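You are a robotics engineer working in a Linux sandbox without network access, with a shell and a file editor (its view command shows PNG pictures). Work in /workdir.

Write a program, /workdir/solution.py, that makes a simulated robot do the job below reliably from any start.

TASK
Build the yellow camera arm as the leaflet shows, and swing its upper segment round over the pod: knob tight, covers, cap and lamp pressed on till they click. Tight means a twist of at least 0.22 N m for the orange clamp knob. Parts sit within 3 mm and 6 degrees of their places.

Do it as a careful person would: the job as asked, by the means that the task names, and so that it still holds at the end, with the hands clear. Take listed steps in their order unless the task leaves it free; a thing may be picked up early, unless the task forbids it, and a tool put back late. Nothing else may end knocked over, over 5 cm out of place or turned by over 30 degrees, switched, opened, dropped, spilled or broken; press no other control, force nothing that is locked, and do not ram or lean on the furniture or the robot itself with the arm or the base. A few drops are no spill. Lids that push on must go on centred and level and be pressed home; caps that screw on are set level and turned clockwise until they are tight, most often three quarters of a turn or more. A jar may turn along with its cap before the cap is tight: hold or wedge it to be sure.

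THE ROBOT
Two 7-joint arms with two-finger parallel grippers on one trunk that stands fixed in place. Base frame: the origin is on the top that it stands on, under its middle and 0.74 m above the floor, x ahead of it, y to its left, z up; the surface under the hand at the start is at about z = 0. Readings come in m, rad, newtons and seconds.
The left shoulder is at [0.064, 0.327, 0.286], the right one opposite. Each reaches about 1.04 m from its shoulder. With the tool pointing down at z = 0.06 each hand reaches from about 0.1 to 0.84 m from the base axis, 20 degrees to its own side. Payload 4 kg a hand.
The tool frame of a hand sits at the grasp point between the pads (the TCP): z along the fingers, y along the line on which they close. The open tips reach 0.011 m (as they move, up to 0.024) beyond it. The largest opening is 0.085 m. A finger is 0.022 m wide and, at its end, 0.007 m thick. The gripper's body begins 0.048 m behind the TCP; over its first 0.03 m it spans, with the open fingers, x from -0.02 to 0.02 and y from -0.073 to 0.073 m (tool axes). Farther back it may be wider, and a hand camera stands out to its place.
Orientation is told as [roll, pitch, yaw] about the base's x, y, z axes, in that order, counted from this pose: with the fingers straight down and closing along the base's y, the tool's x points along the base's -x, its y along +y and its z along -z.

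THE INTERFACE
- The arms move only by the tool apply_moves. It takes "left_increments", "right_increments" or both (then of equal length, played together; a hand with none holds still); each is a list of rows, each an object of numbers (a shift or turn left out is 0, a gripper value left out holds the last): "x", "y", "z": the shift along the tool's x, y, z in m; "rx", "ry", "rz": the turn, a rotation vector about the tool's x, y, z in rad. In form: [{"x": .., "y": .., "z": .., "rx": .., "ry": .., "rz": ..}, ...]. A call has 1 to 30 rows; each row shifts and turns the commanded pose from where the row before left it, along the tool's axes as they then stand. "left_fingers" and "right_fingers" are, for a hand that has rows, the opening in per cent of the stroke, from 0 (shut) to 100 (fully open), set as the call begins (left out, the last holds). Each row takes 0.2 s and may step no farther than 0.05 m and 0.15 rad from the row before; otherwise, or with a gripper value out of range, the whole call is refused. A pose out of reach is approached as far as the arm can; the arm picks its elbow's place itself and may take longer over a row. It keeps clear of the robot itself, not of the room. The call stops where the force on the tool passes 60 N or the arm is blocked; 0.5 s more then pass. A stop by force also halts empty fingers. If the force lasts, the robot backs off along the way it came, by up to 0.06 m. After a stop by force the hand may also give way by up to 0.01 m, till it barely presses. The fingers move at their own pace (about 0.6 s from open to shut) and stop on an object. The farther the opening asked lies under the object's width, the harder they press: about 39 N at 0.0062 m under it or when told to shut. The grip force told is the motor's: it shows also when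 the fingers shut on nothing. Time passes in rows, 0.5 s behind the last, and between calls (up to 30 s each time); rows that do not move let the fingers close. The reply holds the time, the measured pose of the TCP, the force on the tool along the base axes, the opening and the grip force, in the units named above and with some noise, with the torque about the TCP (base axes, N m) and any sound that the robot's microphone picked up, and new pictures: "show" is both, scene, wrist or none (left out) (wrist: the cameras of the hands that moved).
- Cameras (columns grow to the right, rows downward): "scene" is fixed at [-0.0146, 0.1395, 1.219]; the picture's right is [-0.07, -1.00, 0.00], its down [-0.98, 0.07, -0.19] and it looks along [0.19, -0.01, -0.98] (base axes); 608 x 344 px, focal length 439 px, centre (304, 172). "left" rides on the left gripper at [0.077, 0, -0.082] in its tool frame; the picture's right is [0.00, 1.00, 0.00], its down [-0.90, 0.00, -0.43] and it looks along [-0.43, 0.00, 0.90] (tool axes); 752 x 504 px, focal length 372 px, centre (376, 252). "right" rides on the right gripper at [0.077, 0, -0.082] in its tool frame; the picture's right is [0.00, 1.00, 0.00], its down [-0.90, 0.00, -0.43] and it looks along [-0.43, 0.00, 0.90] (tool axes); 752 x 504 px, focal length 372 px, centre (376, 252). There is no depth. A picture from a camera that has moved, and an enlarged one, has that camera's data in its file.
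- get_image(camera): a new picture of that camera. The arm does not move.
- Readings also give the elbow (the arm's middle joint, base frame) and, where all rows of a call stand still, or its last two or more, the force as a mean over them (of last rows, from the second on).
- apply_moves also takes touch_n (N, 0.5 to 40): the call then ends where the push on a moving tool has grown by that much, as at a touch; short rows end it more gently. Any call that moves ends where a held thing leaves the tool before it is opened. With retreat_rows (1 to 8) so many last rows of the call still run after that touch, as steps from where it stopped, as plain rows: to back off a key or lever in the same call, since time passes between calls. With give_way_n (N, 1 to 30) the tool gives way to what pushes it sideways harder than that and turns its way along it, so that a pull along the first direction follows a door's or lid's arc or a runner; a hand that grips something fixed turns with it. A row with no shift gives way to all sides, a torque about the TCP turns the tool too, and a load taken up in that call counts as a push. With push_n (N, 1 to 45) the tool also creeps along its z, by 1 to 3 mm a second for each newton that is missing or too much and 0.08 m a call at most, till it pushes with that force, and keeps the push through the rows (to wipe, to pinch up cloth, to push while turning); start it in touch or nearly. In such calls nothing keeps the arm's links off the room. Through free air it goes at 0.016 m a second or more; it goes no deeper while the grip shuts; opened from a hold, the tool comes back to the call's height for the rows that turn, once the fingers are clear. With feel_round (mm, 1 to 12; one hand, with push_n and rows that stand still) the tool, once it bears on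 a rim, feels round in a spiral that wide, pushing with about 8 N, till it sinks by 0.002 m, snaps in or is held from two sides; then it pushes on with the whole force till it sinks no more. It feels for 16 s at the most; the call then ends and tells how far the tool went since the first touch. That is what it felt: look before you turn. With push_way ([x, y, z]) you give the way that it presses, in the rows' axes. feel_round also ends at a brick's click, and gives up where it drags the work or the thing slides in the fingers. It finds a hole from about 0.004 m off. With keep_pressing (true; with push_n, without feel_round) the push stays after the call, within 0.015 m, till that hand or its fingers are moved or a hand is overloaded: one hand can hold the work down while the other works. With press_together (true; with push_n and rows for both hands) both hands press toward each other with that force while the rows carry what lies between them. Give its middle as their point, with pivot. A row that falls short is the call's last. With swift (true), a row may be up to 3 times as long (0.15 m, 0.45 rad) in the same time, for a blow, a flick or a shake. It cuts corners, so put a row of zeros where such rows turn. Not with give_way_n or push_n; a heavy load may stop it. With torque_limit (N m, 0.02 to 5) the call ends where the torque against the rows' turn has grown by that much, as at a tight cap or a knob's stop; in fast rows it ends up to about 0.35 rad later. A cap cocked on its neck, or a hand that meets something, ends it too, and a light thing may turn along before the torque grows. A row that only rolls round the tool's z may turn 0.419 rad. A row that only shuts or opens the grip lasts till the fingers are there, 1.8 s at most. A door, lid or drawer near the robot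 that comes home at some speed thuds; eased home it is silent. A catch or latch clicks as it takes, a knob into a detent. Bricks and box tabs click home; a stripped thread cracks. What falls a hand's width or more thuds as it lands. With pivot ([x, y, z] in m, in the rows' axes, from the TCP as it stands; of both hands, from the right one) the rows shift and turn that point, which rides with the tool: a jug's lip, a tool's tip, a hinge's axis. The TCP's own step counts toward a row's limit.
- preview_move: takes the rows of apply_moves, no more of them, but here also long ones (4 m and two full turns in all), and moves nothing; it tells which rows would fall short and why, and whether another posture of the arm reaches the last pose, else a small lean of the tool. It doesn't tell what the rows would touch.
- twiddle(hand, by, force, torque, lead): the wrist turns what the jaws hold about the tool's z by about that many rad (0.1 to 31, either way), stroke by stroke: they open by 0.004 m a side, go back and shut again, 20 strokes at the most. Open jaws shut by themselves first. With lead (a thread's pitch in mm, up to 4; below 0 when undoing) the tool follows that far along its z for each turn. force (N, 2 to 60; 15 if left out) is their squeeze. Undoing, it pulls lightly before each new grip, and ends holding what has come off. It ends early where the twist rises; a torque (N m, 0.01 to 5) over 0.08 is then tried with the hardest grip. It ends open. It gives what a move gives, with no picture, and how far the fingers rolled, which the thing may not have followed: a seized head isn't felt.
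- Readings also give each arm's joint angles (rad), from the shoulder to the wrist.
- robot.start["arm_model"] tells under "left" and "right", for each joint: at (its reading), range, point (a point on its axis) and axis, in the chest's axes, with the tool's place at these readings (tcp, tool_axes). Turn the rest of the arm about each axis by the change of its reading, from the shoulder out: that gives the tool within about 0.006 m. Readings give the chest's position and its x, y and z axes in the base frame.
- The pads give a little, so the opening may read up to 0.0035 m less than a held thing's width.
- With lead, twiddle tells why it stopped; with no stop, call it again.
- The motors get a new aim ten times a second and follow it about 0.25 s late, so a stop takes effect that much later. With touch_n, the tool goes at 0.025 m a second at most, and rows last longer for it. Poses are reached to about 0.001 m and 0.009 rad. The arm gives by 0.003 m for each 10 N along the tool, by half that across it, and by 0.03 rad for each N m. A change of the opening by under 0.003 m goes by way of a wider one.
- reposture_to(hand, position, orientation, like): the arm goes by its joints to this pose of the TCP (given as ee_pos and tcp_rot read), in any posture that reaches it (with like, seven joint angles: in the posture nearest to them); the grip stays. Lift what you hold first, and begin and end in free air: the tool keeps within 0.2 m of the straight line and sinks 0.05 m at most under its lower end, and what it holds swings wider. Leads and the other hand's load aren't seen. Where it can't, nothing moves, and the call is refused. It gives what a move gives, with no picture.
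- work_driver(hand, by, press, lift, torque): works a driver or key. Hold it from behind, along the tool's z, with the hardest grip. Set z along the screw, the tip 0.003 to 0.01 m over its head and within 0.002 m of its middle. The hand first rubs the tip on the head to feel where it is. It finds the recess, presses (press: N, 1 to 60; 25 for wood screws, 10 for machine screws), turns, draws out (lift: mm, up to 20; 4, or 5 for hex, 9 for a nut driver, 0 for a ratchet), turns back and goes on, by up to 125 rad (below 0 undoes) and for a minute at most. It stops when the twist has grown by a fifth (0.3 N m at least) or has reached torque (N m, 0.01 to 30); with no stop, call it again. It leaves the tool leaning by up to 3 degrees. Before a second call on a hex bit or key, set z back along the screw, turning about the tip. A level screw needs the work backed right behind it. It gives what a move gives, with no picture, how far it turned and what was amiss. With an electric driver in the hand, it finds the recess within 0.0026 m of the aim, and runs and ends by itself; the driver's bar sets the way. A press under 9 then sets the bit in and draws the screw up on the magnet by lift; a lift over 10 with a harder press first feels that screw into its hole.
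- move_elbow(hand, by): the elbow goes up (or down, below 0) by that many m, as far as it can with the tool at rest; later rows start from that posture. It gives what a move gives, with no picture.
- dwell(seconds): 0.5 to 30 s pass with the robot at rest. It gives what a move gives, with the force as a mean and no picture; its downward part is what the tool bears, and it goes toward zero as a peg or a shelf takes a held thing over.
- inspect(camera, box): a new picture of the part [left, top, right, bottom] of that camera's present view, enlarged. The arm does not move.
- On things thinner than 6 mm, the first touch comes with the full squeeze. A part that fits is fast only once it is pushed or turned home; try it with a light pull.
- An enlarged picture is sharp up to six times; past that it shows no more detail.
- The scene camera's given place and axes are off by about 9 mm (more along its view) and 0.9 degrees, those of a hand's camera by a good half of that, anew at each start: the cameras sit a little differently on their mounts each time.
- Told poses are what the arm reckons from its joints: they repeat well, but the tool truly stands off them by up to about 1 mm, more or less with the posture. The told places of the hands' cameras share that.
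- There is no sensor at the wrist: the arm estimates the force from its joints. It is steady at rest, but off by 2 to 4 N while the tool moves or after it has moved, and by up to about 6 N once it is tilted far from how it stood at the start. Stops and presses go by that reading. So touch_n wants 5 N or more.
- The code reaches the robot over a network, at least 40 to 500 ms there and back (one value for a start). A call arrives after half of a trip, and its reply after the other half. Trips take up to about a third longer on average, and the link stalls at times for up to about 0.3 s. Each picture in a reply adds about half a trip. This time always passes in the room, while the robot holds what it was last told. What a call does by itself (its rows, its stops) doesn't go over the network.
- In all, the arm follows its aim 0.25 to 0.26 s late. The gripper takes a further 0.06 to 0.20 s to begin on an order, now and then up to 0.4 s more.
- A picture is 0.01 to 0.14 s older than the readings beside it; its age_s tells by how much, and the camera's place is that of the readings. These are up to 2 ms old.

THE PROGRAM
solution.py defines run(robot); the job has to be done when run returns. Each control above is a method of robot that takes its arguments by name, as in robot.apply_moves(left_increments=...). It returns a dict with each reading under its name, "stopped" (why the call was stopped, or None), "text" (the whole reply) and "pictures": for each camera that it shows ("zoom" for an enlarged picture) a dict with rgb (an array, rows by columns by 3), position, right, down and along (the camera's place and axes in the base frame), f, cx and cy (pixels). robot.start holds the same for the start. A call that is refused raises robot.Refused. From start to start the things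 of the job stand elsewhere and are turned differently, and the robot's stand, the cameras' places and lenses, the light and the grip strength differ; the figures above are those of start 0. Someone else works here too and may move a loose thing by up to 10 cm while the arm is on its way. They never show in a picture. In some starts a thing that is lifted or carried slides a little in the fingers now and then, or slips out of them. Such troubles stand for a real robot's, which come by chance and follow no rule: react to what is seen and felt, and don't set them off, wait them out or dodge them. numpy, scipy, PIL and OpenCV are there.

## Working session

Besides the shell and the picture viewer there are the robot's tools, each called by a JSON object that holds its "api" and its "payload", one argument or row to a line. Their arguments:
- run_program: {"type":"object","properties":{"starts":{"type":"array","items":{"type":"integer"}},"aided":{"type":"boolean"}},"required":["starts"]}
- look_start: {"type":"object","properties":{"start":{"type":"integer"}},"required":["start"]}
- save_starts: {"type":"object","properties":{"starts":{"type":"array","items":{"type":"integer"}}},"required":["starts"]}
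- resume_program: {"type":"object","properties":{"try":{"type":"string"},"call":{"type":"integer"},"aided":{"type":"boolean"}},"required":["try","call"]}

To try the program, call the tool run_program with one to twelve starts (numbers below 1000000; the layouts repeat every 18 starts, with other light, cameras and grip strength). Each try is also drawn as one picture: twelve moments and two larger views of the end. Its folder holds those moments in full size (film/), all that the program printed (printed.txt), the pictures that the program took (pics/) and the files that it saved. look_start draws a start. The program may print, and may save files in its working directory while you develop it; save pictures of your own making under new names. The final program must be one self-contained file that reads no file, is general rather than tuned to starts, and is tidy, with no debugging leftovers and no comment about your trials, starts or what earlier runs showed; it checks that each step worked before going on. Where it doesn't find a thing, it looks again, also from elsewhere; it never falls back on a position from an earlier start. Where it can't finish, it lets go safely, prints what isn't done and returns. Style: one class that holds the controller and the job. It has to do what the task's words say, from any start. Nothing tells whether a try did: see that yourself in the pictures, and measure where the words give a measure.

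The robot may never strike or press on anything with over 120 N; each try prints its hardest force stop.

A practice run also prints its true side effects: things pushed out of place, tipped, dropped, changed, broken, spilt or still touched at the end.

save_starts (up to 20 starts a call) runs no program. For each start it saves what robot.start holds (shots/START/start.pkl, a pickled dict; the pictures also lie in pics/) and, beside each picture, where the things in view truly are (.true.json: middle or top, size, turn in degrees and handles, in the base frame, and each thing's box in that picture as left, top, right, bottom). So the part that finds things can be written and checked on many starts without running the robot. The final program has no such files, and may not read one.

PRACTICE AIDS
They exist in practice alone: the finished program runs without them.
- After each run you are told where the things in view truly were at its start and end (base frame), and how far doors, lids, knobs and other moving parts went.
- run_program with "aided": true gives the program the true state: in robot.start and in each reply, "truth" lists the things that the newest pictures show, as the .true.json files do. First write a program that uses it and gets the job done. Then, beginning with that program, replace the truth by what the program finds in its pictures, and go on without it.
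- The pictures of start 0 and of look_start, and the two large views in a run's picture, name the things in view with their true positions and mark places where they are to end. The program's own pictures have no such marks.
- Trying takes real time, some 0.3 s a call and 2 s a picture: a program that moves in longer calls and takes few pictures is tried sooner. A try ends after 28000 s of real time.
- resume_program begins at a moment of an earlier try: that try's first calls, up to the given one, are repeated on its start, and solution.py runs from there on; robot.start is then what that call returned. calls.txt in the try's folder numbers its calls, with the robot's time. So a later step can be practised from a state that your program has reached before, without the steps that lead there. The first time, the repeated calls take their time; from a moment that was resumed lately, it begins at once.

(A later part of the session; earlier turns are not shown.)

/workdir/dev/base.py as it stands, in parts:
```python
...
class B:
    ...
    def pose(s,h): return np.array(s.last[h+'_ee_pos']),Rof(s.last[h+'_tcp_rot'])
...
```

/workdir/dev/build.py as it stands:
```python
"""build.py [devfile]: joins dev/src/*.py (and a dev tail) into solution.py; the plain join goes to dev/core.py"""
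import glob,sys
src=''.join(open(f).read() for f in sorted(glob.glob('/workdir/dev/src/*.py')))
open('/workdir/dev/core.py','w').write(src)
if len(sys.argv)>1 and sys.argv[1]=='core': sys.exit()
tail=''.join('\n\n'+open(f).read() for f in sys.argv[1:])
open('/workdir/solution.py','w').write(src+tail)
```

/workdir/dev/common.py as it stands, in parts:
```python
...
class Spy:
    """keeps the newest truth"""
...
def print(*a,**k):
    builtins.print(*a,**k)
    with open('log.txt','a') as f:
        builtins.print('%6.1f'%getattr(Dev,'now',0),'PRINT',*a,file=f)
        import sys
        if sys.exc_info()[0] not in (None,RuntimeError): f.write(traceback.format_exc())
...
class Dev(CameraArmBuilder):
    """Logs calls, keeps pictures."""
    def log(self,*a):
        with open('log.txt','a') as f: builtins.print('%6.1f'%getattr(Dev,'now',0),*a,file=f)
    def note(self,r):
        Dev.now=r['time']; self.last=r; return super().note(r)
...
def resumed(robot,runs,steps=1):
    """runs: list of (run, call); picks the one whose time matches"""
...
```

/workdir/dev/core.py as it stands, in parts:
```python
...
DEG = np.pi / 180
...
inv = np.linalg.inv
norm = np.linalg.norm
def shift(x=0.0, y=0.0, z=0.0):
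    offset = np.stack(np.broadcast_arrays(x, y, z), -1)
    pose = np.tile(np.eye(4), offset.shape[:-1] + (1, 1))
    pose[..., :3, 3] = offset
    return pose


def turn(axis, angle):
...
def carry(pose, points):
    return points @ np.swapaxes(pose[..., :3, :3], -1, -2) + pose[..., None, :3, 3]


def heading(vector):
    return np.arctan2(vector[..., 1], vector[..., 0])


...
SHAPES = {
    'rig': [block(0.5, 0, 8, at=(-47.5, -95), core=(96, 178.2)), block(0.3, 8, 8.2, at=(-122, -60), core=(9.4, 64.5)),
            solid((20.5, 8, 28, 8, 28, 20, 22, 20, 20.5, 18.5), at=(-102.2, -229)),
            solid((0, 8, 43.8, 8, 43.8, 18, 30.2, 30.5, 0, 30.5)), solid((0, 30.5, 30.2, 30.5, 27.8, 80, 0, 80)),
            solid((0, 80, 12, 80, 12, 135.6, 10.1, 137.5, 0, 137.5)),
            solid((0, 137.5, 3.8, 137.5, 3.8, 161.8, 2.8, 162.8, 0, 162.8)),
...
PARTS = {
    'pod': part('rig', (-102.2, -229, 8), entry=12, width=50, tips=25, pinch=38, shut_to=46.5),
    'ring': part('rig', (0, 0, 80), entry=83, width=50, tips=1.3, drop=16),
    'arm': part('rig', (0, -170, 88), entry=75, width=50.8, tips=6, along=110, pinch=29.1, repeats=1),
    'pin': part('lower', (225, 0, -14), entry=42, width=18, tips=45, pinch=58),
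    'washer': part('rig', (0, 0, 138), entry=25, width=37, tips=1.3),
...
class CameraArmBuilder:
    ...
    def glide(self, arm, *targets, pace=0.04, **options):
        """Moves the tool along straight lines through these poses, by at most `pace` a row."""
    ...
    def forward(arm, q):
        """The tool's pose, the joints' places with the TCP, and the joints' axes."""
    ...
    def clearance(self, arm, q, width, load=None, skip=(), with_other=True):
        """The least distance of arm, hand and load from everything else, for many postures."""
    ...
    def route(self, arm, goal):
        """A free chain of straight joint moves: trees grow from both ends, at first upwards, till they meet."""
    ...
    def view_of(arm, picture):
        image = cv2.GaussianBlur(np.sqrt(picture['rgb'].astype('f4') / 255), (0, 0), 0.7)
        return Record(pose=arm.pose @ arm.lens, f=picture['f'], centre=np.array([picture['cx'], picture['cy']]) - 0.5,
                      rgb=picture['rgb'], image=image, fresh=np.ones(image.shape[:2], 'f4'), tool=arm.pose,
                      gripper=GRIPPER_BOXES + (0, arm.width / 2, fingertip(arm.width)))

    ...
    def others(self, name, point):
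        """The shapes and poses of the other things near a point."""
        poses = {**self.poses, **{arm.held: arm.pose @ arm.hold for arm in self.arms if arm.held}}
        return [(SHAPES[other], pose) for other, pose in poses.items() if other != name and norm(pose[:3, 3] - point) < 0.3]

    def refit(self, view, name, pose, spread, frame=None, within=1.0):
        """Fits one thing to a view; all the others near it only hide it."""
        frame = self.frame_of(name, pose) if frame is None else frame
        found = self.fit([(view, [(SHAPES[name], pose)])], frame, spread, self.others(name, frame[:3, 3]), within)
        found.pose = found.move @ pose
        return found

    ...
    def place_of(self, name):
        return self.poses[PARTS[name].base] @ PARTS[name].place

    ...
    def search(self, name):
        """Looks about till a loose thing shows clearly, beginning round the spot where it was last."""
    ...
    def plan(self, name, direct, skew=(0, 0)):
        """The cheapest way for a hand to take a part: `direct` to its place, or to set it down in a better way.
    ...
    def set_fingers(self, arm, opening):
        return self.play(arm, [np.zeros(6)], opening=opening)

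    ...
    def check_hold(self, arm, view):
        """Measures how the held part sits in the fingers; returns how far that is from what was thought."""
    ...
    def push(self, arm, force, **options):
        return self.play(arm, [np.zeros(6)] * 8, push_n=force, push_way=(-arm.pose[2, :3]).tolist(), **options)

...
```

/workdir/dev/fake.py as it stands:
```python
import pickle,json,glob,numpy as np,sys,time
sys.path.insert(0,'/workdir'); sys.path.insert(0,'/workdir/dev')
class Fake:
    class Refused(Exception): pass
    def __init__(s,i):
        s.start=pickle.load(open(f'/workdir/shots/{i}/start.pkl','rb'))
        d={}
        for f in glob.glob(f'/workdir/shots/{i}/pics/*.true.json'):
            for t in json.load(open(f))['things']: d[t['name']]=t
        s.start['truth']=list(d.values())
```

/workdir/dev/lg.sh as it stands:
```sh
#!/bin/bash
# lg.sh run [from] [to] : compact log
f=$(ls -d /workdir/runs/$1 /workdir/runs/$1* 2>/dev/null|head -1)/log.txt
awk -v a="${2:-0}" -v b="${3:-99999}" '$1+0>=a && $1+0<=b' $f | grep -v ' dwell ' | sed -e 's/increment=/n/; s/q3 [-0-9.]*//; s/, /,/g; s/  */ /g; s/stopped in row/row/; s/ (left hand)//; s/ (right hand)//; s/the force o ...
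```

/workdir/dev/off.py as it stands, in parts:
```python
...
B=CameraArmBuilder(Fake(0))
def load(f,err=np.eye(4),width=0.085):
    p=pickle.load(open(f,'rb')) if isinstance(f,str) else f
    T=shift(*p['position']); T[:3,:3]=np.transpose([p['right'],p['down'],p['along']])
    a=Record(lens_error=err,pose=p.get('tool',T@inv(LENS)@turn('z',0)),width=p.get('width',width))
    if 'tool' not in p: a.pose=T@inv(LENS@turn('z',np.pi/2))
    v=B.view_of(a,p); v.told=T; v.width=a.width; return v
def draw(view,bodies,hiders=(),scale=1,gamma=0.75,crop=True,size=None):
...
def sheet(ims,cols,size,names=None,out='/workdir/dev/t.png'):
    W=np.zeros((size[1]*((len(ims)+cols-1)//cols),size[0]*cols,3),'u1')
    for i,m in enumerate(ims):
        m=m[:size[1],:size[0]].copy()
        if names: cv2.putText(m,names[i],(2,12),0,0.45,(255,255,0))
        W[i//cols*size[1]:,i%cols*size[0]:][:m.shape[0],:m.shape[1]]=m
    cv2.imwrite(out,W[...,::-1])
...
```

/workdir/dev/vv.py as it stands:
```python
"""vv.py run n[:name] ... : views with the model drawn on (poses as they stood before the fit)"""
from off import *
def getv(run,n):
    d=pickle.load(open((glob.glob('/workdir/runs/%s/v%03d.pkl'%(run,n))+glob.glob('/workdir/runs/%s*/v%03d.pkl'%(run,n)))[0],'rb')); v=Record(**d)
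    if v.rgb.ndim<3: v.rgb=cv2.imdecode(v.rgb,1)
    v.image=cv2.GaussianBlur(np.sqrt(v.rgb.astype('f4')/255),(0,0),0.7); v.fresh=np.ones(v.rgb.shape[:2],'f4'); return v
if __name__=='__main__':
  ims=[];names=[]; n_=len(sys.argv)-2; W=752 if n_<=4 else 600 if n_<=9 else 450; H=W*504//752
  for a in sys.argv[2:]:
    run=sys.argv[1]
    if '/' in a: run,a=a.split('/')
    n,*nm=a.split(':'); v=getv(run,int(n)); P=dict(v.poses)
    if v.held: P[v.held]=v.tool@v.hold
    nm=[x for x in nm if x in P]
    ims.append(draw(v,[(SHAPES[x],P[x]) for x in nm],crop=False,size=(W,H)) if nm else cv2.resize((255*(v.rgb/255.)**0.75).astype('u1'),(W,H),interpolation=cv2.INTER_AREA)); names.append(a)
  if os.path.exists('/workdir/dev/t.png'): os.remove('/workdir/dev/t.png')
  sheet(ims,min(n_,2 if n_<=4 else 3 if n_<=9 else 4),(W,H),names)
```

{"api": "resume_program", "payload": {
  "try": "028_start204",
  "call": 393
}}

```text
start 204: the program ran to its end; ended at 907 s after 5 calls; force stops 0; side effects: none; picture: runs/036_start204/film.png
truly, at the start (base frame, m): bronze thrust ring middle [0.116, 0.154, 0.004], turned 79.0 degrees; yellow jointed arm middle [0.23, -0.319, 0.025], turned 67.0 degrees; red locating pin middle [0.495, 0.213, 0.009], turned 83.0 degrees; test pod middle [0.407, -0.468, 0.022], turned 78.0 degrees; thick washer middle [0.561, 0.062, 0.004], turned -99.0 degrees; nylon sleeve middle [0.179, -0.148, 0.015], turned -162.0 degrees; round camera middle [0.306, 0.115, 0.044], turned 160.0 degrees; long cable cover middle [0.403, 0.351, 0.007], turned 3.0 degrees; short cable cover middle [0.269, -0.564, 0.007], turned -162.0 degrees; grey elbow cap middle [0.189, -0.519, 0.008], turned -91.0 degrees; green signal lamp middle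 [0.371, -0.345, 0.013], turned -59.0 degrees; leaflet middle [0.624, -0.245, 0.133], turned -90.0 degrees; camera arm upper segment middle [0.255, -0.261, 0.049], turned to 0.0 degrees (shut 0.0, open 120.0)
truly, at the end (base frame, m): yellow jointed arm middle [0.452, -0.093, 0.113], turned -89.0 degrees; red locating pin middle [0.449, 0.025, 0.106], turned 171.0 degrees; test pod middle [0.348, -0.259, 0.03], turned 93.0 degrees; thick washer middle [0.451, -0.03, 0.142], turned -104.0 degrees; nylon sleeve middle [0.21, -0.329, 0.015], turned -89.0 degrees; round camera middle [0.306, 0.115, 0.044], turned 160.0 degrees; orange clamp knob middle [0.45, -0.03, 0.159], turned -117.0 degrees; long cable cover middle [0.452, -0.116, 0.117], turned -89.0 degrees; short cable cover middle [0.402, -0.23, 0.149], turned -150.0 degrees; grey elbow cap middle [0.454, -0.2, 0.155], turned -16.0 degrees; green signal lamp middle [0.371, -0.345, 0.013], turned -59.0 degrees
truly, parts that move: camera arm upper segment turns from 0 (shut) to 120 (open) degrees: 0 at the start, 0 to 0 on the way, 0 at the end
[-0.95 -0.32  0.05  1.56  0.25  1.27  1.62]
ik [-0.26 -0.9   0.05  1.43  0.35  1.28 -3.39] 6.240783721572034e-13 [[-3.05 -2.2  -3.05  0.03 -3.05 -2.04 -3.05]
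 [ 3.05  2.2   3.05  2.53  3.05  2.04  3.05]]
len 0.16 dev 0.01 sink 0.00 like [-0.6  -0.61  0.05  1.5   0.3   1.27 -0.89] got [-0.62 -0.61  0.05  1.5   0.28  1.27 -0.87] 875.7 None
len 0.14 dev 0.01 sink 0.00 like [-0.26 -0.9   0.05  1.43  0.35  1.28 -3.39] got [-0.98 -0.78  0.41  1.45 -0.55  1.35 -2.63] 881.6 None
len 0.14 dev 0.02 sink 0.00 like [-0.6  -0.61  0.05  1.5   0.3   1.27 -0.89] got [-0.61 -0.61  0.05  1.5   0.3   1.27 -0.89] 887.4 None
len 0.16 dev 0.01 sink 0.00 like [-0.95 -0.32  0.05  1.56  0.25  1.27  1.62] got [-0.9  -0.32  0.08  1.56  0.28  1.28  1.59] 895.3 None
len 0.30 dev 0.04 sink 0.00 like [-0.26 -0.9   0.05  1.43  0.35  1.28 -3.39] got [-1.49 -0.61  0.55  1.44 -1.    1.71 -2.29] 907.3 None
```

```bash
cd /workdir/dev; python3 build.py core; grep -n '=====' ../runs/029_start204/log.txt | tail -4; cat > r1.py <<'E'
from off import *
d=pickle.load(open(sys.argv[1],'rb')); B.__dict__.update(d)
L,R=B.arms
L.q=np.array([-1.861, 0.251, 0.051, 1.698, -0.014, 1.196, 0.496]); R.q=np.array([-1.855, 0.25, 0.056, 1.7, -0.012, 1.192, 2.014]); L.parked=R.parked=True
for a in B.arms: a.pose=B.forward(a,a.q)[0]; a.held=None
B.poses['sleeve']=shift(0.21,-0.329,0)
p=B.plan('sleeve',True); print(p.arm.side,p.cost,p.q[3]); a=p.arm; a.width=p.opening
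print('goal clear',B.clearance(a,p.q,a.width),B.clearance(a,p.q,a.width,with_other=False))
n=[0]; fp=B.free_part
def cnt(*k): n[0]+=1; return fp(*k)
B.free_part=cnt
for seed in range(5):
    B.random=np.random.default_rng(seed); n[0]=0; t=time.time()
    try: r=B.route(a,p.q[3]); print(n[0],'%.1fs'%(time.time()-t)); print(np.array(r))
    except RuntimeError as e: print(e)
E
python3 r1.py ../runs/029_start204/state$(grep '===== sleeve' ../runs/029_start204/log.txt | head -1 | sed 's/.*#//').pkl
```

```text
329: 625.2 ===== long #280
356: 662.8 ===== sleeve #303
378: 687.1 ===== camera #321
399: 713.5 ===== lamp #338
left 0.9344421496736772 [ 1.34  1.06  0.    0.7  -0.    1.38  0.49]
goal clear [-0.01 -0.    0.    0.01  0.01] [0.01 0.01 0.02 0.02 0.02]
26 0.1s
[[-0.5  -0.32  0.    0.89 -0.07  1.11 -0.73]
 [ 1.34  1.06  0.    0.7  -0.    1.38  0.49]]
34 0.2s
[[ 0.53  0.4   0.    0.6   0.06  1.45  2.61]
 [ 1.34  1.06  0.    0.7  -0.    1.38  0.49]]
44 0.2s
[[ 0.21 -0.1   0.    1.87 -0.02  1.1  -0.89]
 [ 0.66  0.61  0.    0.94 -0.17  1.12  0.75]
 [ 1.34  1.06  0.    0.7  -0.    1.38  0.49]]
32 0.1s
[[ 0.52  0.1   0.    1.93 -0.85  1.9  -0.96]
 [ 1.34  1.06  0.    0.7  -0.    1.38  0.49]]
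24 0.1s
[[ 1.11  0.48  0.    1.13 -0.    1.32  0.15]
 [ 1.34  1.06  0.    0.7  -0.    1.38  0.49]]
```

```bash
cd /workdir/dev; grep -n -E '=====|PRINT' ../runs/029_start207/log.txt | cut -c1-90 | tr '\n' ';'; echo; t=$(grep '===== long' ../runs/029_start207/log.txt | head -1 | awk '{print $1}'); W=140 ./lg.sh 029_start207 $t $(python3 -c "print($t+110)") | head -64; grep -l 'did not click' ../runs/02[2-9]*/printed.txt | xargs grep 'did not click'
```

```text
22:  48.4 ===== pod #19;45:  75.1 ===== ring #38;71: 113.5 ===== arm #60;86: 144.0 PRINT Trouble: the arm slipped out of the fingers.;87: 144.0 ===== arm #72;113: 183.0 ===== pod #94;121: 191.2 ===== pin #101;158: 252.8 ===== swing #134;170: 270.4 ===== swing #144;176: 273.0 ===== washer #148;196: 305.2 PRINT Trouble: the washer slipped out of the fingers.;197: 305.2 ===== washer #165;208: 316.3 PRINT Trouble: the washer is not where it was seen.;209: 316.3 ===== washer #173;243: 362.3 ===== swing #201;254: 373.7 ===== swing #210;260: 376.3 ===== knob #214;319: 621.6 ===== cap #269;345: 657.6 ===== short #291;368: 690.6 ===== long #310;410: 762.4 PRINT Trouble: the long did not click.;411: 762.4 ===== long #347;438: 789.7 ===== sleeve #371;461: 813.7 ===== camera #390;483: 840.0 ===== lamp #408;511: 880.3 PRINT The camera arm is built.;
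 690.6 VIEW 43 right zoom 2.4
 690.6 fit short [0.6,-0.3,1.2,0.0,0.0,-0.1] sup 0.87 n 196 err [0.3,1.6,0.9] tilt 0
 690.6 ===== long #310
 690.6 PLAN long True [0.0,0.0] lean 0 ('left',1.9,0.0)
 691.9 #311 apply l n1 fingers=47.06 p [349.0,32.0,1069.6] w39.6 g0 F [-0.8,-2.4,-0.7] 
 695.5 #312 repos r p [349.8,-607.5,237.8] w36.0 g0 F [1.9,2.0,0.9] 
 699.0 #313 repos r p [-67.1,-705.0,267.5] w36.0 g0 F [1.8,0.5,-0.9] 
 705.2 #314 apply l n28 p [27.0,-125.6,226.3] w39.6 g0 F [0.2,-0.9,-0.3] 
 706.6 #315 apply l n4 p [29.4,-125.4,105.7] w39.6 g0 F [-1.3,0.4,-0.1] 
 707.7 VIEW 44 left zoom 2.4
 707.7 fit long [2.3,0.5,0.0,0.0,0.0,0.2] sup 0.86 n 225 err [1.5,-0.4,-0.5] tilt 0
 708.8 #318 apply l n2 p [31.8,-124.2,50.0] w39.6 g0 F [-1.3,0.8,-1.1] 
 710.1 #319 apply l n4 touch_n=8.0 p [31.2,-123.9,31.3] w39.6 g0 F [0.5,-1.1,0.2] 
 711.3 #320 apply l n1 fingers=0.0 p [31.3,-123.9,31.3] w26.0 g26 F [0.2,-0.7,-0.4] 
 712.8 #321 apply l n4 p [31.4,-124.4,91.5] w26.0 g27 F [-0.6,-0.8,-2.2] 
 713.8 #322 apply l n2 p [33.0,-124.6,151.9] w26.0 g27 F [0.3,-0.4,-1.7] 
 719.8 #323 repos l p [385.5,-31.9,222.1] w26.0 g26 F [-1.2,-0.7,-0.9] 
 720.8 VIEW 45 left zoom 1.4
 720.8 fit long [-1.1,0.1,0.3,-0.0,0.8,-0.1] sup 0.83 n 142 err [0.0,-0.5,-1.0] tilt 0
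 720.8 fit lower [0.0,-1.8,-0.5,0.0,0.0,0.0] sup 0.61 n 216 
 723.2 #326 apply l n7 p [400.7,-48.3,152.8] w26.0 g27 F [0.1,-0.1,-0.8] 
 724.9 #327 apply l n6 touch_n=10.0 p [402.0,-49.2,145.0] w26.0 g27 F [-1.8,0.1,7.6] 
 724.9 SEAT long 2.6 [1.0,-0.4,2.6] tilt 1
 727.1 #328 apply l n8 push_n=13.0 p [402.2,-49.7,143.8] w26.0 g27 F [-2.1,0.6,12.5] 
 729.2 #329 apply l n8 push_n=17.0 p [403.0,-50.2,143.7] w26.0 g27 F [-2.7,1.3,16.0] 
 731.4 #330 apply l n8 push_n=22.0 p [403.3,-50.6,143.6] w26.0 g26 F [-2.2,1.3,21.8] 
 733.5 #331 apply l n8 push_n=28.0 p [403.6,-51.4,143.1] w26.0 g27 F [-3.4,3.8,27.3] 
 735.7 #332 apply l n8 push_n=35.0 p [404.3,-52.2,139.0] w26.0 g27 F [-3.1,4.5,34.8] 
 737.6 #333 apply l n1 fingers=42.35 p [404.5,-52.2,140.0] w36.0 g0 F [-1.0,-0.3,-0.5] 
 739.7 #334 apply l n8 p [382.8,-29.3,199.8] w36.0 g0 F [0.7,-1.2,-1.0] 
 740.6 #335 apply l n1 p [399.8,-48.5,192.5] w36.0 g0 F [-0.4,0.2,-1.5] 
 741.8 #336 apply l n1 fingers=3.53 p [399.7,-48.4,192.7] w1.9 g0 F [-0.2,-0.5,-1.2] 
 743.2 #337 apply l n4 p [400.9,-47.7,155.8] w1.9 g0 F [0.1,-0.2,-0.4] 
 744.9 #338 apply l n4 touch_n=10.0 p [400.1,-48.3,151.0] w1.6 g0 F [-0.4,1.3,0.1] STOP row 4: touch
 747.0 #339 apply l n8 push_n=13.0 p [401.0,-48.9,150.4] w0.0 g3 F [-2.4,2.6,13.5] 
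 749.2 #340 apply l n8 push_n=17.0 p [401.5,-49.4,150.3] w0.0 g3 F [-3.5,4.0,17.7] 
 751.4 #341 apply l n8 push_n=22.0 p [402.3,-49.9,150.4] w0.0 g3 F [-3.2,3.8,20.7] 
 753.5 #342 apply l n8 push_n=28.0 p [402.8,-50.4,150.0] w0.0 g2 F [-4.0,4.9,28.5] 
 755.7 #343 apply l n8 push_n=35.0 p [403.4,-51.2,149.7] w0.0 g3 F [-5.4,5.8,35.0] 
 757.8 #344 apply l n8 push_n=20.0 p [403.4,-51.7,150.1] w0.0 g3 F [0.5,1.5,19.1] 
 760.0 #345 apply l n8 push_n=35.0 p [403.7,-51.9,149.6] w0.0 g3 F [-3.1,3.5,34.4] 
 761.2 #346 apply l n3 p [398.7,-45.5,160.9] w1.9 g0 F [0.0,0.0,-1.8] STOP row 3: the held thing left the tool; the commanded pose is now th
 762.4 #347 apply l n1 fingers=42.35 p [398.4,-45.2,159.4] w36.0 g0 F [0.6,-0.1,-0.9] 
 762.4 LOSE long
 762.4 PRINT Trouble: the long did not click.
 762.4 ===== long #347
 764.0 #348 apply l n4 p [404.2,-52.6,320.8] w36.0 g0 F [-0.1,-0.9,-1.9] 
 765.3 #349 apply l n1 fingers=100.0 p [404.2,-52.8,320.4] w85.2 g0 F [-0.3,-0.7,-1.6] 
 766.4 VIEW 46 left zoom 1.0
 766.4 SEEN hold93 came87 lamp83 slee72 long70
 770.0 #352 apply l n2 p [389.2,-39.6,263.4] w85.2 g0 F [-0.1,-1.2,-0.6] 
 771.0 VIEW 47 left zoom 2.2
 771.0 PLAN long True [0.0,0.0] lean 0 ('left',1.0,0.0)
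 772.8 #355 apply l n1 fingers=47.06 p [389.1,-39.6,263.2] w40.4 g0 F [-0.2,-0.4,-0.9] 
 773.8 #356 apply l n2 p [406.2,-55.3,221.2] w40.4 g0 F [-0.6,0.1,-1.9] 
 774.8 VIEW 48 left zoom 2.4
 774.8 fit long [-1.0,-0.6,0.0,0.0,0.0,-0.2] sup 0.81 n 225 err [0.2,-0.3,1.7] tilt 4
 776.0 #359 apply l n2 p [407.4,-55.1,166.4] w40.4 g0 F [-0.4,-0.5,-1.3] 
 777.3 #360 apply l n4 touch_n=8.0 p [407.4,-55.0,144.8] w40.4 g0 F [0.0,-0.5,0.1] 
 778.5 #361 apply l n1 fingers=0.0 p [407.5,-55.5,145.2] w26.0 g26 F [-0.7,-0.6,-0.6] 
 779.6 #362 apply l n3 p [407.0,-55.1,205.5] w26.0 g27 F [0.3,-1.8,-2.5] 
 780.4 #363 apply l n1 p [386.7,-34.2,221.2] w26.0 g27 F [0.7,-0.3,-1.8] 
 781.5 VIEW 49 left zoom 1.4
 781.5 fit long [-1.5,0.0,1.7,-0.0,3.8,-0.3] sup 0.84 n 142 err [-0.1,0.4,-0.7] tilt 4
../runs/028_start204/printed.txt:Trouble: the long did not click.
../runs/029_start207/printed.txt:Trouble: the long did not click.
```

```bash
cd /workdir/dev; cat > l1.py <<'E'
from vv import *
ims=[]
for run,n in (('029_start207',45),('029_start207',49)):
    v=getv(run,n); B.poses=dict(v.poses); a=B.arms[0]; a.held=v.held; a.hold=v.hold; a.pose=v.tool
    B.check_hold(a,v)
    goal=B.place_of('long'); mouth=shift(*carry(goal,np.array([0,0,0.005]))[0])
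    f=B.refit(v,'lower',B.poses['lower'],(0.002,0.002,0.0007,0,0,0.003),mouth,0.09)
    print(f.step*1000,f.support,f.doubt*1000,(f.move@goal)[:3,3]*1000,goal[:3,3]*1000)
    im=draw(v,[(SHAPES['lower'],f.pose),(SHAPES['long'],a.pose@a.hold)],B.others('lower',mouth[:3,3]),crop=False,scale=2)
    ims.append(im[:1000,380:1130])
sheet(ims,2,(750,1000))
E
python3 l1.py; grep -h -A3 'VIEW' ../runs/02[3-59]*/log.txt | grep -A1 'fit long' | grep 'fit lower' | awk '{print $4,$5,$6,$11}' | tr '\n' ';'
```

```text
[ 0.03 -1.82 -0.54  0.    0.    0.71] 0.61693686 [0.14 0.14 0.55 0.   0.   1.96] [400.13 -48.08 110.79] [400.09 -46.26 111.33]
[ 0.27  0.19 -1.06  0.    0.   -1.29] 0.6325528 [0.14 0.15 0.56 0.   0.   2.07] [400.4  -47.89 109.73] [400.13 -48.07 110.79]
[-0.5, -0.3, -0.8, 0.61;[-1.3, -0.3, -0.6, 0.77;[-0.6, -1.1, -0.6, 0.66;[-0.5, -0.9, -0.6, 0.67;[0.3, -0.4, -1.2, 0.88;[-0.5, -0.7, -1.0, 0.83;[0.7, -1.3, -0.3, 0.59;[-1.7, -1.8, -0.8, 0.73;[-1.1, -0.3, -0.6, 0.73;[0.2, -0.8, 0.3, 0.55;[-0.5, -0.6, -1.3, 0.73;[0.1, -0.3, -1.1, 0.64;[-1.0, -2.3, -0.7, 0.66;[-1.2, -0.5, -0.9, 0.71;[-1.1, -0.2, -1.2, 0.78;[-1.2, -1.8, -0.8, 0.64;[-0.1, 0.5, -1.3, 0.62;[1.3, -1.1, -0.3, 0.70;[0.1, -0.0, -1.2, 0.76;[0.6, -2.4, -0.7, 0.64;[0.2, -0.3, -1.3, 0.72;[-1.3, -1.1, -0.6, 0.68;[-0.6, -0.2, -1.5, 0.75;[0.0, -1.8, -0.5, 0.61;[0.3, 0.2, -1.1, 0.64;
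```

View /workdir/dev/t.png

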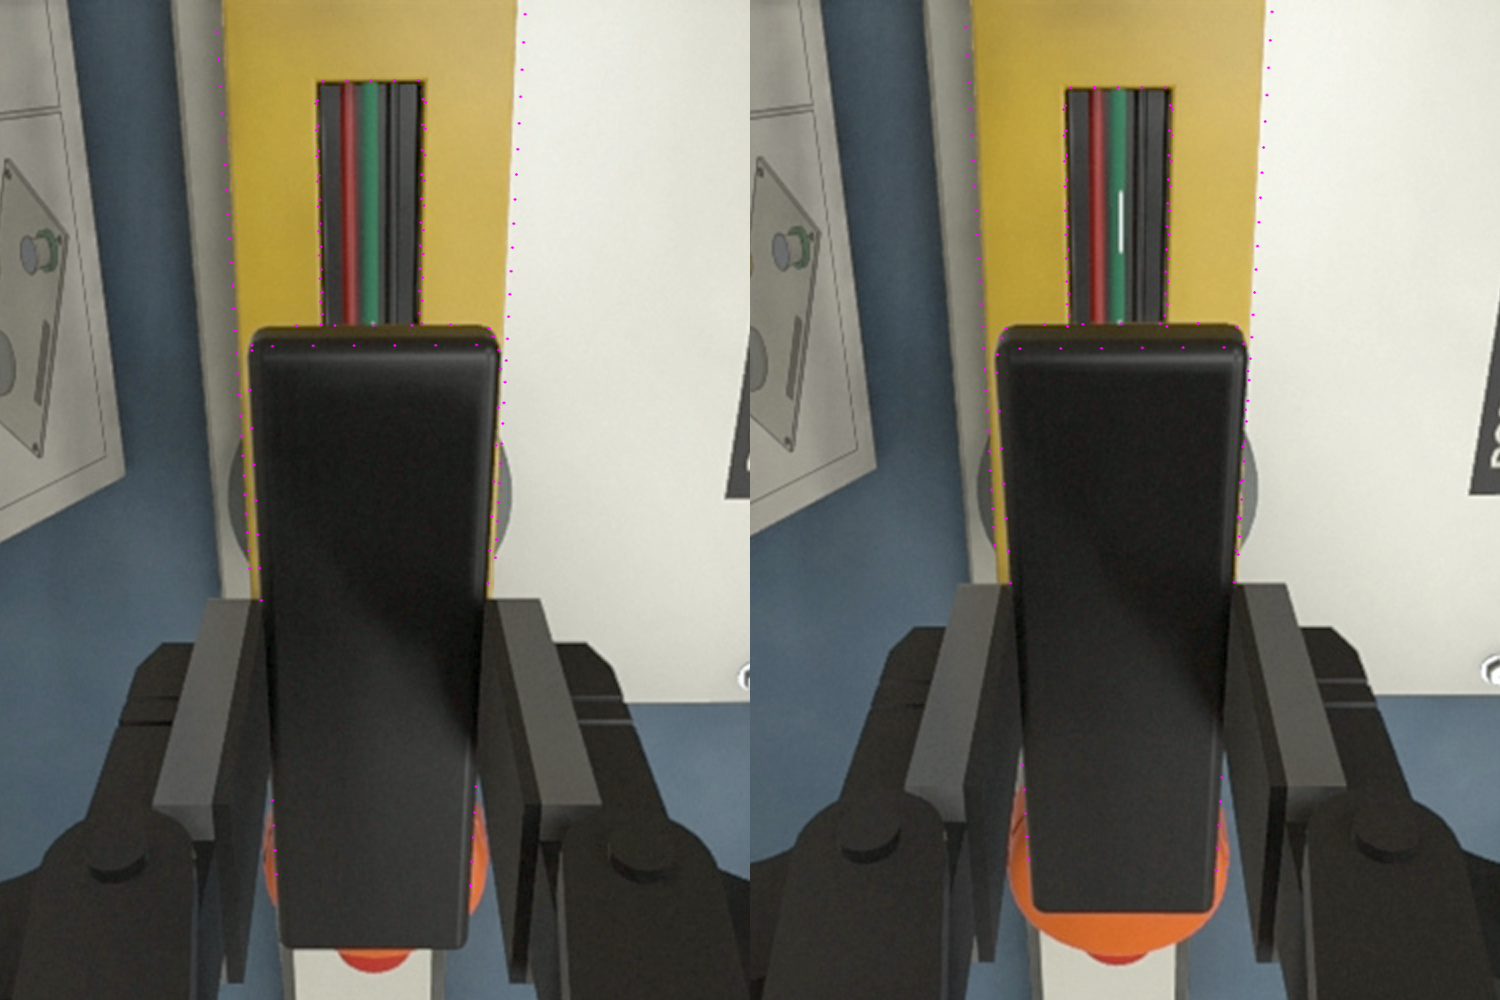

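```bash
cd /workdir/dev; cat > b1.py <<'E'
from vv import *
import re,collections
R=collections.defaultdict(list)
for f in sorted(glob.glob('/workdir/runs/02[3-59]_*/log.txt')):
    run=f.split('/')[3]; L=open(f).read().split('\n'); view=None
    for i,l in enumerate(L):
        if ' VIEW ' in l: view=int(l.split()[2])
        if ' SEAT ' in l:
            name=l.split()[2]; gap=float(l.split()[3])
            nxt=next((int(x.split()[2]) for x in L[i:] if ' VIEW ' in x),None)
            seg=L[i:i+next((k for k,x in enumerate(L[i:]) if ' VIEW ' in x),0)]
            if nxt is None or name=='arm': continue
            v,w=getv(run,view),getv(run,nxt)
            if name not in v.truth or name not in w.truth or v.held!=name: continue
            B.poses=dict(v.poses); a=B.arms[0]; B.arms[1].held=None; a.held=name; a.hold=v.hold; a.pose=v.tool
            B.check_hold(a,v); spec=PARTS[name]; goal=B.place_of(name); mouth=shift(*carry(goal,np.array([0,0,spec.entry]))[0])
            fb=B.refit(v,spec.base,B.poses[spec.base],(0.002,0.002,0.0007,0,0,0.003),mouth,0.09)
            h=v.truth[name]['size'][2]/2
            eh=carry(a.pose@a.hold,np.array([0,0,h]))[0]-v.truth[name]['centre']
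            eg=carry(fb.move@goal,np.array([0,0,h]))[0]-w.truth[name]['centre']; e0=carry(goal,np.array([0,0,h]))[0]-w.truth[name]['centre']
            ax=turn('z',heading(v.tool[:,0]))[:3,:3]
            R[name].append((*((eg-eh)@ax*1000)[:2],*((e0-eh)@ax*1000)[:2],(eh@ax*1000)[0],gap,sum('push_n' in x for x in seg),np.arccos(-v.tool[2,2])/DEG))
            if name=='long': print(run[4:],v.side[0],np.array(R[name][-1]).round(1))
for k,x in R.items():
    x=np.array(x); print(k,len(x),'med',np.median(x,0).round(1),'sd',(1.48*np.median(abs(x-np.median(x,0)),0)).round(1)[:6])
E
python3 b1.py; python3 -c "
import pickle;print(pickle.load(open('/workdir/runs/029_start207/v045.pkl','rb'))['truth']['long'])"
```

```text
start19 l [ 0.9 -0.8  1.1 -1.3 -0.   0.2  0.   0.7]
start21 r [ 0.   0.8  0.3 -0.5  1.   1.1  2.   0.4]
start24 l [ 0.4 -0.  -0.6  0.6 -0.4 -0.2  0.   0.6]
start26 l [ 0.9 -0.7  0.  -0.2 -1.3  3.1  1.  15.3]
start28 r [ 0.8 -0.   1.2  0.2 -0.7  1.9  1.   0.6]
start29 l [ 0.6  0.   1.3 -0.4 -0.5  0.8  0.   0.1]
start31 l [ 1.1 -0.1 -0.3  0.3 -0.1 -0.3  0.   0.2]
start32 l [ 0.3 -0.4 -1.5  1.4 -0.3  2.   0.   0.2]
start34 r [ 0.4  0.3  0.7 -0.8  0.4  0.9  0.   0.7]
start35 r [-0.   0.1 -0.9 -0.1  0.2 -0.1  0.   0.3]
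start25 r [ 0.4 -0.1  1.  -0.5  0.3  1.1  0.   0.3]
start109 l [ 0.6 -0.1  0.9  0.  -0.5  1.6  0.   0.3]
start110 r [ 0.4 -0.7 -1.9  0.4  0.5  0.7  1.   0.4]
start111 r [ 0.9  0.2  1.4 -0.9 -0.3  1.1  1.   0.3]
start112 l [ 0.8  0.6  1.  -0.5 -0.3  0.8  0.  14.3]
start114 l [ 1.  -0.4 -0.8  0.8 -0.8  0.3  0.  14.3]
start115 r [ 1.   0.1  0.5  0.1 -0.1  1.2  0.   0.3]
start117 l [ 1.2  0.6 -0.5  0.5  0.1  0.3  0.   0.4]
start119 l [0.3 0.4 0.3 0.5 0.7 3.  0.  0.2]
start121 l [-0.2  0.1 -2.3  1.3  0.6  0.   0.   0.2]
start123 l [ 0.4 -0.6  0.7 -0.4 -0.1  0.   0.   0.5]
start125 r [ 0.5 -0.3 -0.6  1.  -0.2  0.9  0.   0.4]
start204 l [-0.9  0.1 -1.1  0.7 -0.9  1.5  0.  15. ]
start207 l [-10.1   0.3 -11.5   1.5   0.4   2.6  12.    0.4]
start207 l [ 1.3 -0.5  1.2 -0.8 -0.3  1.2  0.   0.2]
pod 35 med [ 0.1  0.1 -0.1 -0.  -0.6 -0.3  0.  14.7] sd [0.7 0.4 1.2 1.8 0.3 0.3]
ring 34 med [0.1 0.  0.  0.  0.1 0.4 0.  0.4] sd [0.5 0.4 0.6 0.7 0.5 0.4]
pin 27 med [ 0.1  0.2  0.3 -0.3 -0.2  0.   0.  55.9] sd [0.8 0.6 1.1 1.1 0.7 0.6]
washer 28 med [-0.2  0.  -0.5  0.2  0.4  0.8  0.   0.4] sd [0.7 0.7 1.  0.9 0.5 0.5]
knob 27 med [ 0.6  0.3  0.3  0.1 -0.   7.3  0.   0.3] sd [0.4 0.5 0.6 0.6 0.6 0.4]
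cap 25 med [ 0.2  0.3  0.9 -0.7 -0.4  1.4  1.   0.4] sd [0.6 0.3 0.8 0.8 0.4 0.6]
short 25 med [ 0.3  0.4 -0.4  0.7 -0.3  1.2  0.   0.5] sd [0.5 0.4 0.8 0.7 0.4 0.3]
long 25 med [ 0.5 -0.   0.3  0.1 -0.1  0.9  0.   0.4] sd [0.5 0.5 1.3 0.8 0.6 0.9]
sleeve 24 med [ 0.  -0.2 -0.4  0.  -0.1  0.3  0.   0.4] sd [0.6 0.9 0.9 1.2 0.7 0.4]
camera 24 med [ 0.  -0.2  0.1 -0.2 -0.4  0.8  0.   0.6] sd [0.6 0.5 1.  0.5 0.5 0.3]
lamp 24 med [ 0.  -0.1  0.1 -0.3 -0.4  0.8  1.  14.7] sd [0.5 0.6 0.8 0.7 0.8 0.4]
{'name': 'long cable cover', 'centre': [0.385, -0.031, 0.199], 'size': [0.086, 0.026, 0.013], 'yaw': 134.0, 'tilt': 0, 'foot_top_z': [0.192, 0.205]}
```

```bash
cd /workdir/dev; python3 - <<'E'
import glob,re,collections
C=collections.Counter()
for f in sorted(glob.glob('/workdir/runs/02[0-9]_*/log.txt')):
    name=None
    for l in open(f):
        if ' ===== ' in l: name=l.split()[2]
        if 'snap' in l and ' #' in l:
            m=re.search(r'push_n=([\d.]+)',l); C[name,m[1] if m else 'touch','tips' if re.search(r' w\d\.\d ',l) else 'held']+=1
print(sorted(C.items()))
E
cat > t_p.py <<'E'
def run(robot):
    b=resumed(robot,[('029_start207',310)],1) if 0 else None
    b=Dev.__new__(Dev); b.__dict__.update(pickle.load(open('/workdir/runs/029_start207/state310.pkl','rb'))); b.robot=Spy(robot); b.troubles=(RuntimeError,); b.note(robot.start); b.heard=''
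    a=b.arms[0]
    r=b.push(a,22,feel_round=3); print(r['text'][-500:],a.pose[:3,3],r['time'])
    b.set_fingers(a,0.036); b.glide(a,shift(z=0.06)@a.pose)
E
python3 build.py common.py t_p.py
```

```text
[(('cap', '13.0', 'held'), 21), (('cap', 'touch', 'held'), 5), (('cap', 'touch', 'tips'), 1), (('lamp', '13.0', 'held'), 16), (('lamp', 'touch', 'held'), 9), (('long', '13.0', 'held'), 4), (('long', '17.0', 'held'), 1), (('long', 'touch', 'held'), 20), (('short', '13.0', 'held'), 1), (('short', 'touch', 'held'), 25)]
```

{"api": "resume_program", "payload": {
  "try": "029_start207",
  "call": 329
}}

```text
start 207: the program ran to its end; ended at 737 s after 3 calls; force stops 0; side effects: none; picture: runs/037_start207/film.png
truly, at the start (base frame, m): bronze thrust ring middle [0.217, -0.227, 0.004], turned 139.0 degrees; yellow jointed arm middle [0.506, -0.532, 0.025], turned -52.0 degrees; test pod middle [0.695, -0.421, 0.022], turned -54.0 degrees; thick washer middle [0.014, 0.103, 0.004], turned 77.0 degrees; nylon sleeve middle [0.382, -0.366, 0.015], turned -163.0 degrees; round camera middle [0.116, -0.053, 0.044], turned -170.0 degrees; orange clamp knob middle [0.148, 0.06, 0.014], turned 141.0 degrees; long cable cover middle [0.03, -0.124, 0.007], turned -178.0 degrees; short cable cover middle [0.731, -0.348, 0.007], turned -175.0 degrees; grey elbow cap middle [0.371, -0.283, 0.008], turned 156.0 degrees; green signal lamp middle [0.431, -0.324, 0.013], turned 36.0 degrees; leaflet middle [0.614, -0.015, 0.133], turned -45.0 degrees; camera arm upper segment middle [0.544, -0.582, 0.049], turned to 0.0 degrees (shut 0.0, open 120.0)
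truly, at the end (base frame, m): yellow jointed arm middle [0.383, -0.03, 0.113], turned -46.0 degrees; red locating pin middle [0.301, 0.053, 0.106], turned 131.0 degrees; test pod middle [0.429, -0.221, 0.03], turned -39.0 degrees; thick washer middle [0.339, 0.015, 0.142], turned -46.0 degrees; nylon sleeve middle [0.382, -0.366, 0.015], turned -163.0 degrees; round camera middle [0.116, -0.053, 0.044], turned -170.0 degrees; orange clamp knob middle [0.339, 0.014, 0.159], turned 62.0 degrees; long cable cover middle [0.4, -0.047, 0.118], turned 135.0 degrees; short cable cover middle [0.443, -0.165, 0.149], turned -106.0 degrees; grey elbow cap middle [0.459, -0.107, 0.155], turned 166.0 degrees; green signal lamp middle [0.431, -0.324, 0.013], turned 36.0 degrees; camera arm upper segment middle [0.447, -0.149, 0.137], turned to 120.0 degrees (shut 0.0, open 120.0); leaflet middle [0.614, -0.015, 0.133], turned -45.0 degrees; parts holder middle [0.194, 0.166, 0.013], turned -45.0 degrees; pen pot middle [0.407, 0.265, 0.049], turned -45.0 degrees; insulating tape middle [0.297, 0.339, 0.01], turned -45.0 degrees
truly, parts that move: camera arm upper segment turns from 0 (shut) to 120 (open) degrees: 0 at the start, 0 to 120.4 on the way, 120 at the end
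ripper_force: 0.0
right_joint angles: [-1.873, 0.248, 0.033, 1.703, -0.009, 1.189, 0.92]
right_elbow: [0.0239, -0.427, 0.6941]
left joints allow a turn about the tool's z of: [3.84, -3.84]
the left tool went since the first touch: [-0.0018, 0.0021, -0.0027]
chest position: [0.0001, -0.0001, 0.2857]
chest axes: [[1.0, 0.0, 0.0], [0.0, 1.0, 0.0], [0.0, 0.0, 1.0]]
heard: snap
stopped in row 8 (left hand): it sank and bears again, or is held from two sides; the commanded pose is now the measured one [ 0.4011 -0.0481  0.141 ] 735.0
```

```bash
cd /workdir/dev; cat > cv.py <<'E'
"""views of a clean run, with the lens of a logged run on the same start"""
from vv import *
import json
def cam(j):
    T=shift(*j['position']); T[:3,:3]=np.transpose([j['right'],j['down'],j['along']]); return T
def cleanview(run,pic,logged,side,width=0.085):
    vs=[getv(logged,n) for n in range(1,12)]; ref=next(v for v in vs if v.side==side)
    js=[cam(json.load(open(f))) for f in sorted(glob.glob('/workdir/runs/%s/pics/0[0-9][0-9]_%s.json'%(logged,side))) if '.true' not in f]
    T=min(js,key=lambda T:norm(T-ref.pose)); told=inv(ref.tool)@T
    j=json.load(open('/workdir/runs/%s/pics/%s.json'%(run,pic))); j['rgb']=cv2.imread('/workdir/runs/%s/pics/%s.png'%(run,pic))[...,::-1].copy()
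    a=Record(pose=cam(j)@inv(told),lens=ref.lens,width=width); return B.view_of(a,j)
E
cat > l2.py <<'E'
from cv import *
B.__dict__.update(pickle.load(open('/workdir/runs/029_start204/state303.pkl','rb')))
a=B.arms[0]; ims=[]
up0=B.poses['upper']
for pic in ('399_zoom','410_zoom'):
    v=cleanview('028_start204',pic,'029_start204','left',0.039); a.pose=v.tool; a.held='sleeve'; a.hold=getv('029_start204',next(n for n in range(30,60) if getv('029_start204',n).held=='sleeve')).hold; B.poses.pop('sleeve',None)
    B.check_hold(a,v); goal=B.place_of('sleeve'); mouth=shift(*carry(goal,np.array([0,0,0.022]))[0])
    print('hold',a.hold[:3,3]*1000,np.arccos(-a.hold[2,2])/DEG,'goal',goal[:3,3]*1000)
    for sp in (0.004,0.002):
        f=B.refit(v,'upper',B.poses['upper'],(sp,sp,0.0007,0,0,0.003),mouth,0.09); print(pic,sp,f.step*1000,f.support,(f.move@goal)[:3,3]*1000)
    ims.append(draw(v,[(SHAPES['upper'],f.pose),(SHAPES['sleeve'],a.pose@a.hold)],crop=False))
sheet(ims,2,(752,504))
E
python3 l2.py; grep -hE 'fit (washer|ring) ' ../runs/02[0-9]*/log.txt | awk '{print $3,$NF}' | sort | uniq -c | tr '\n' ';'
```

```text
hold [-0.26 -0.02 45.75] 0.5283880622344902 goal [ 346.69 -257.02  125.18]
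399_zoom 0.004 [ 6.01 -4.46 -0.54  0.    0.    5.68] 0.54200363 [ 352.7  -261.49  124.64]
399_zoom 0.002 [ 4.35 -4.16  0.07  0.    0.    1.09] 0.24006969 [ 351.04 -261.18  125.24]
hold [-0.91  0.08 45.1 ] 0.7475300470193048 goal [ 346.69 -257.02  125.18]
410_zoom 0.004 [ 5.65 -4.09 -0.39  0.    0.    4.58] 0.56720704 [ 352.33 -261.11  124.78]
410_zoom 0.002 [ 5.67 -3.88 -1.04  0.    0.    9.76] 0.5841696 [ 352.36 -260.9   124.14]
    137 ring 0;      1 ring 1;      3 ring 180;    217 ring 25;      1 ring 3;    217 ring 33;      5 ring 36;    542 ring 39;      3 ring 5;      1 ring 7;     56 washer 0;     31 washer 1;      5 washer 14;      1 washer 3;
```

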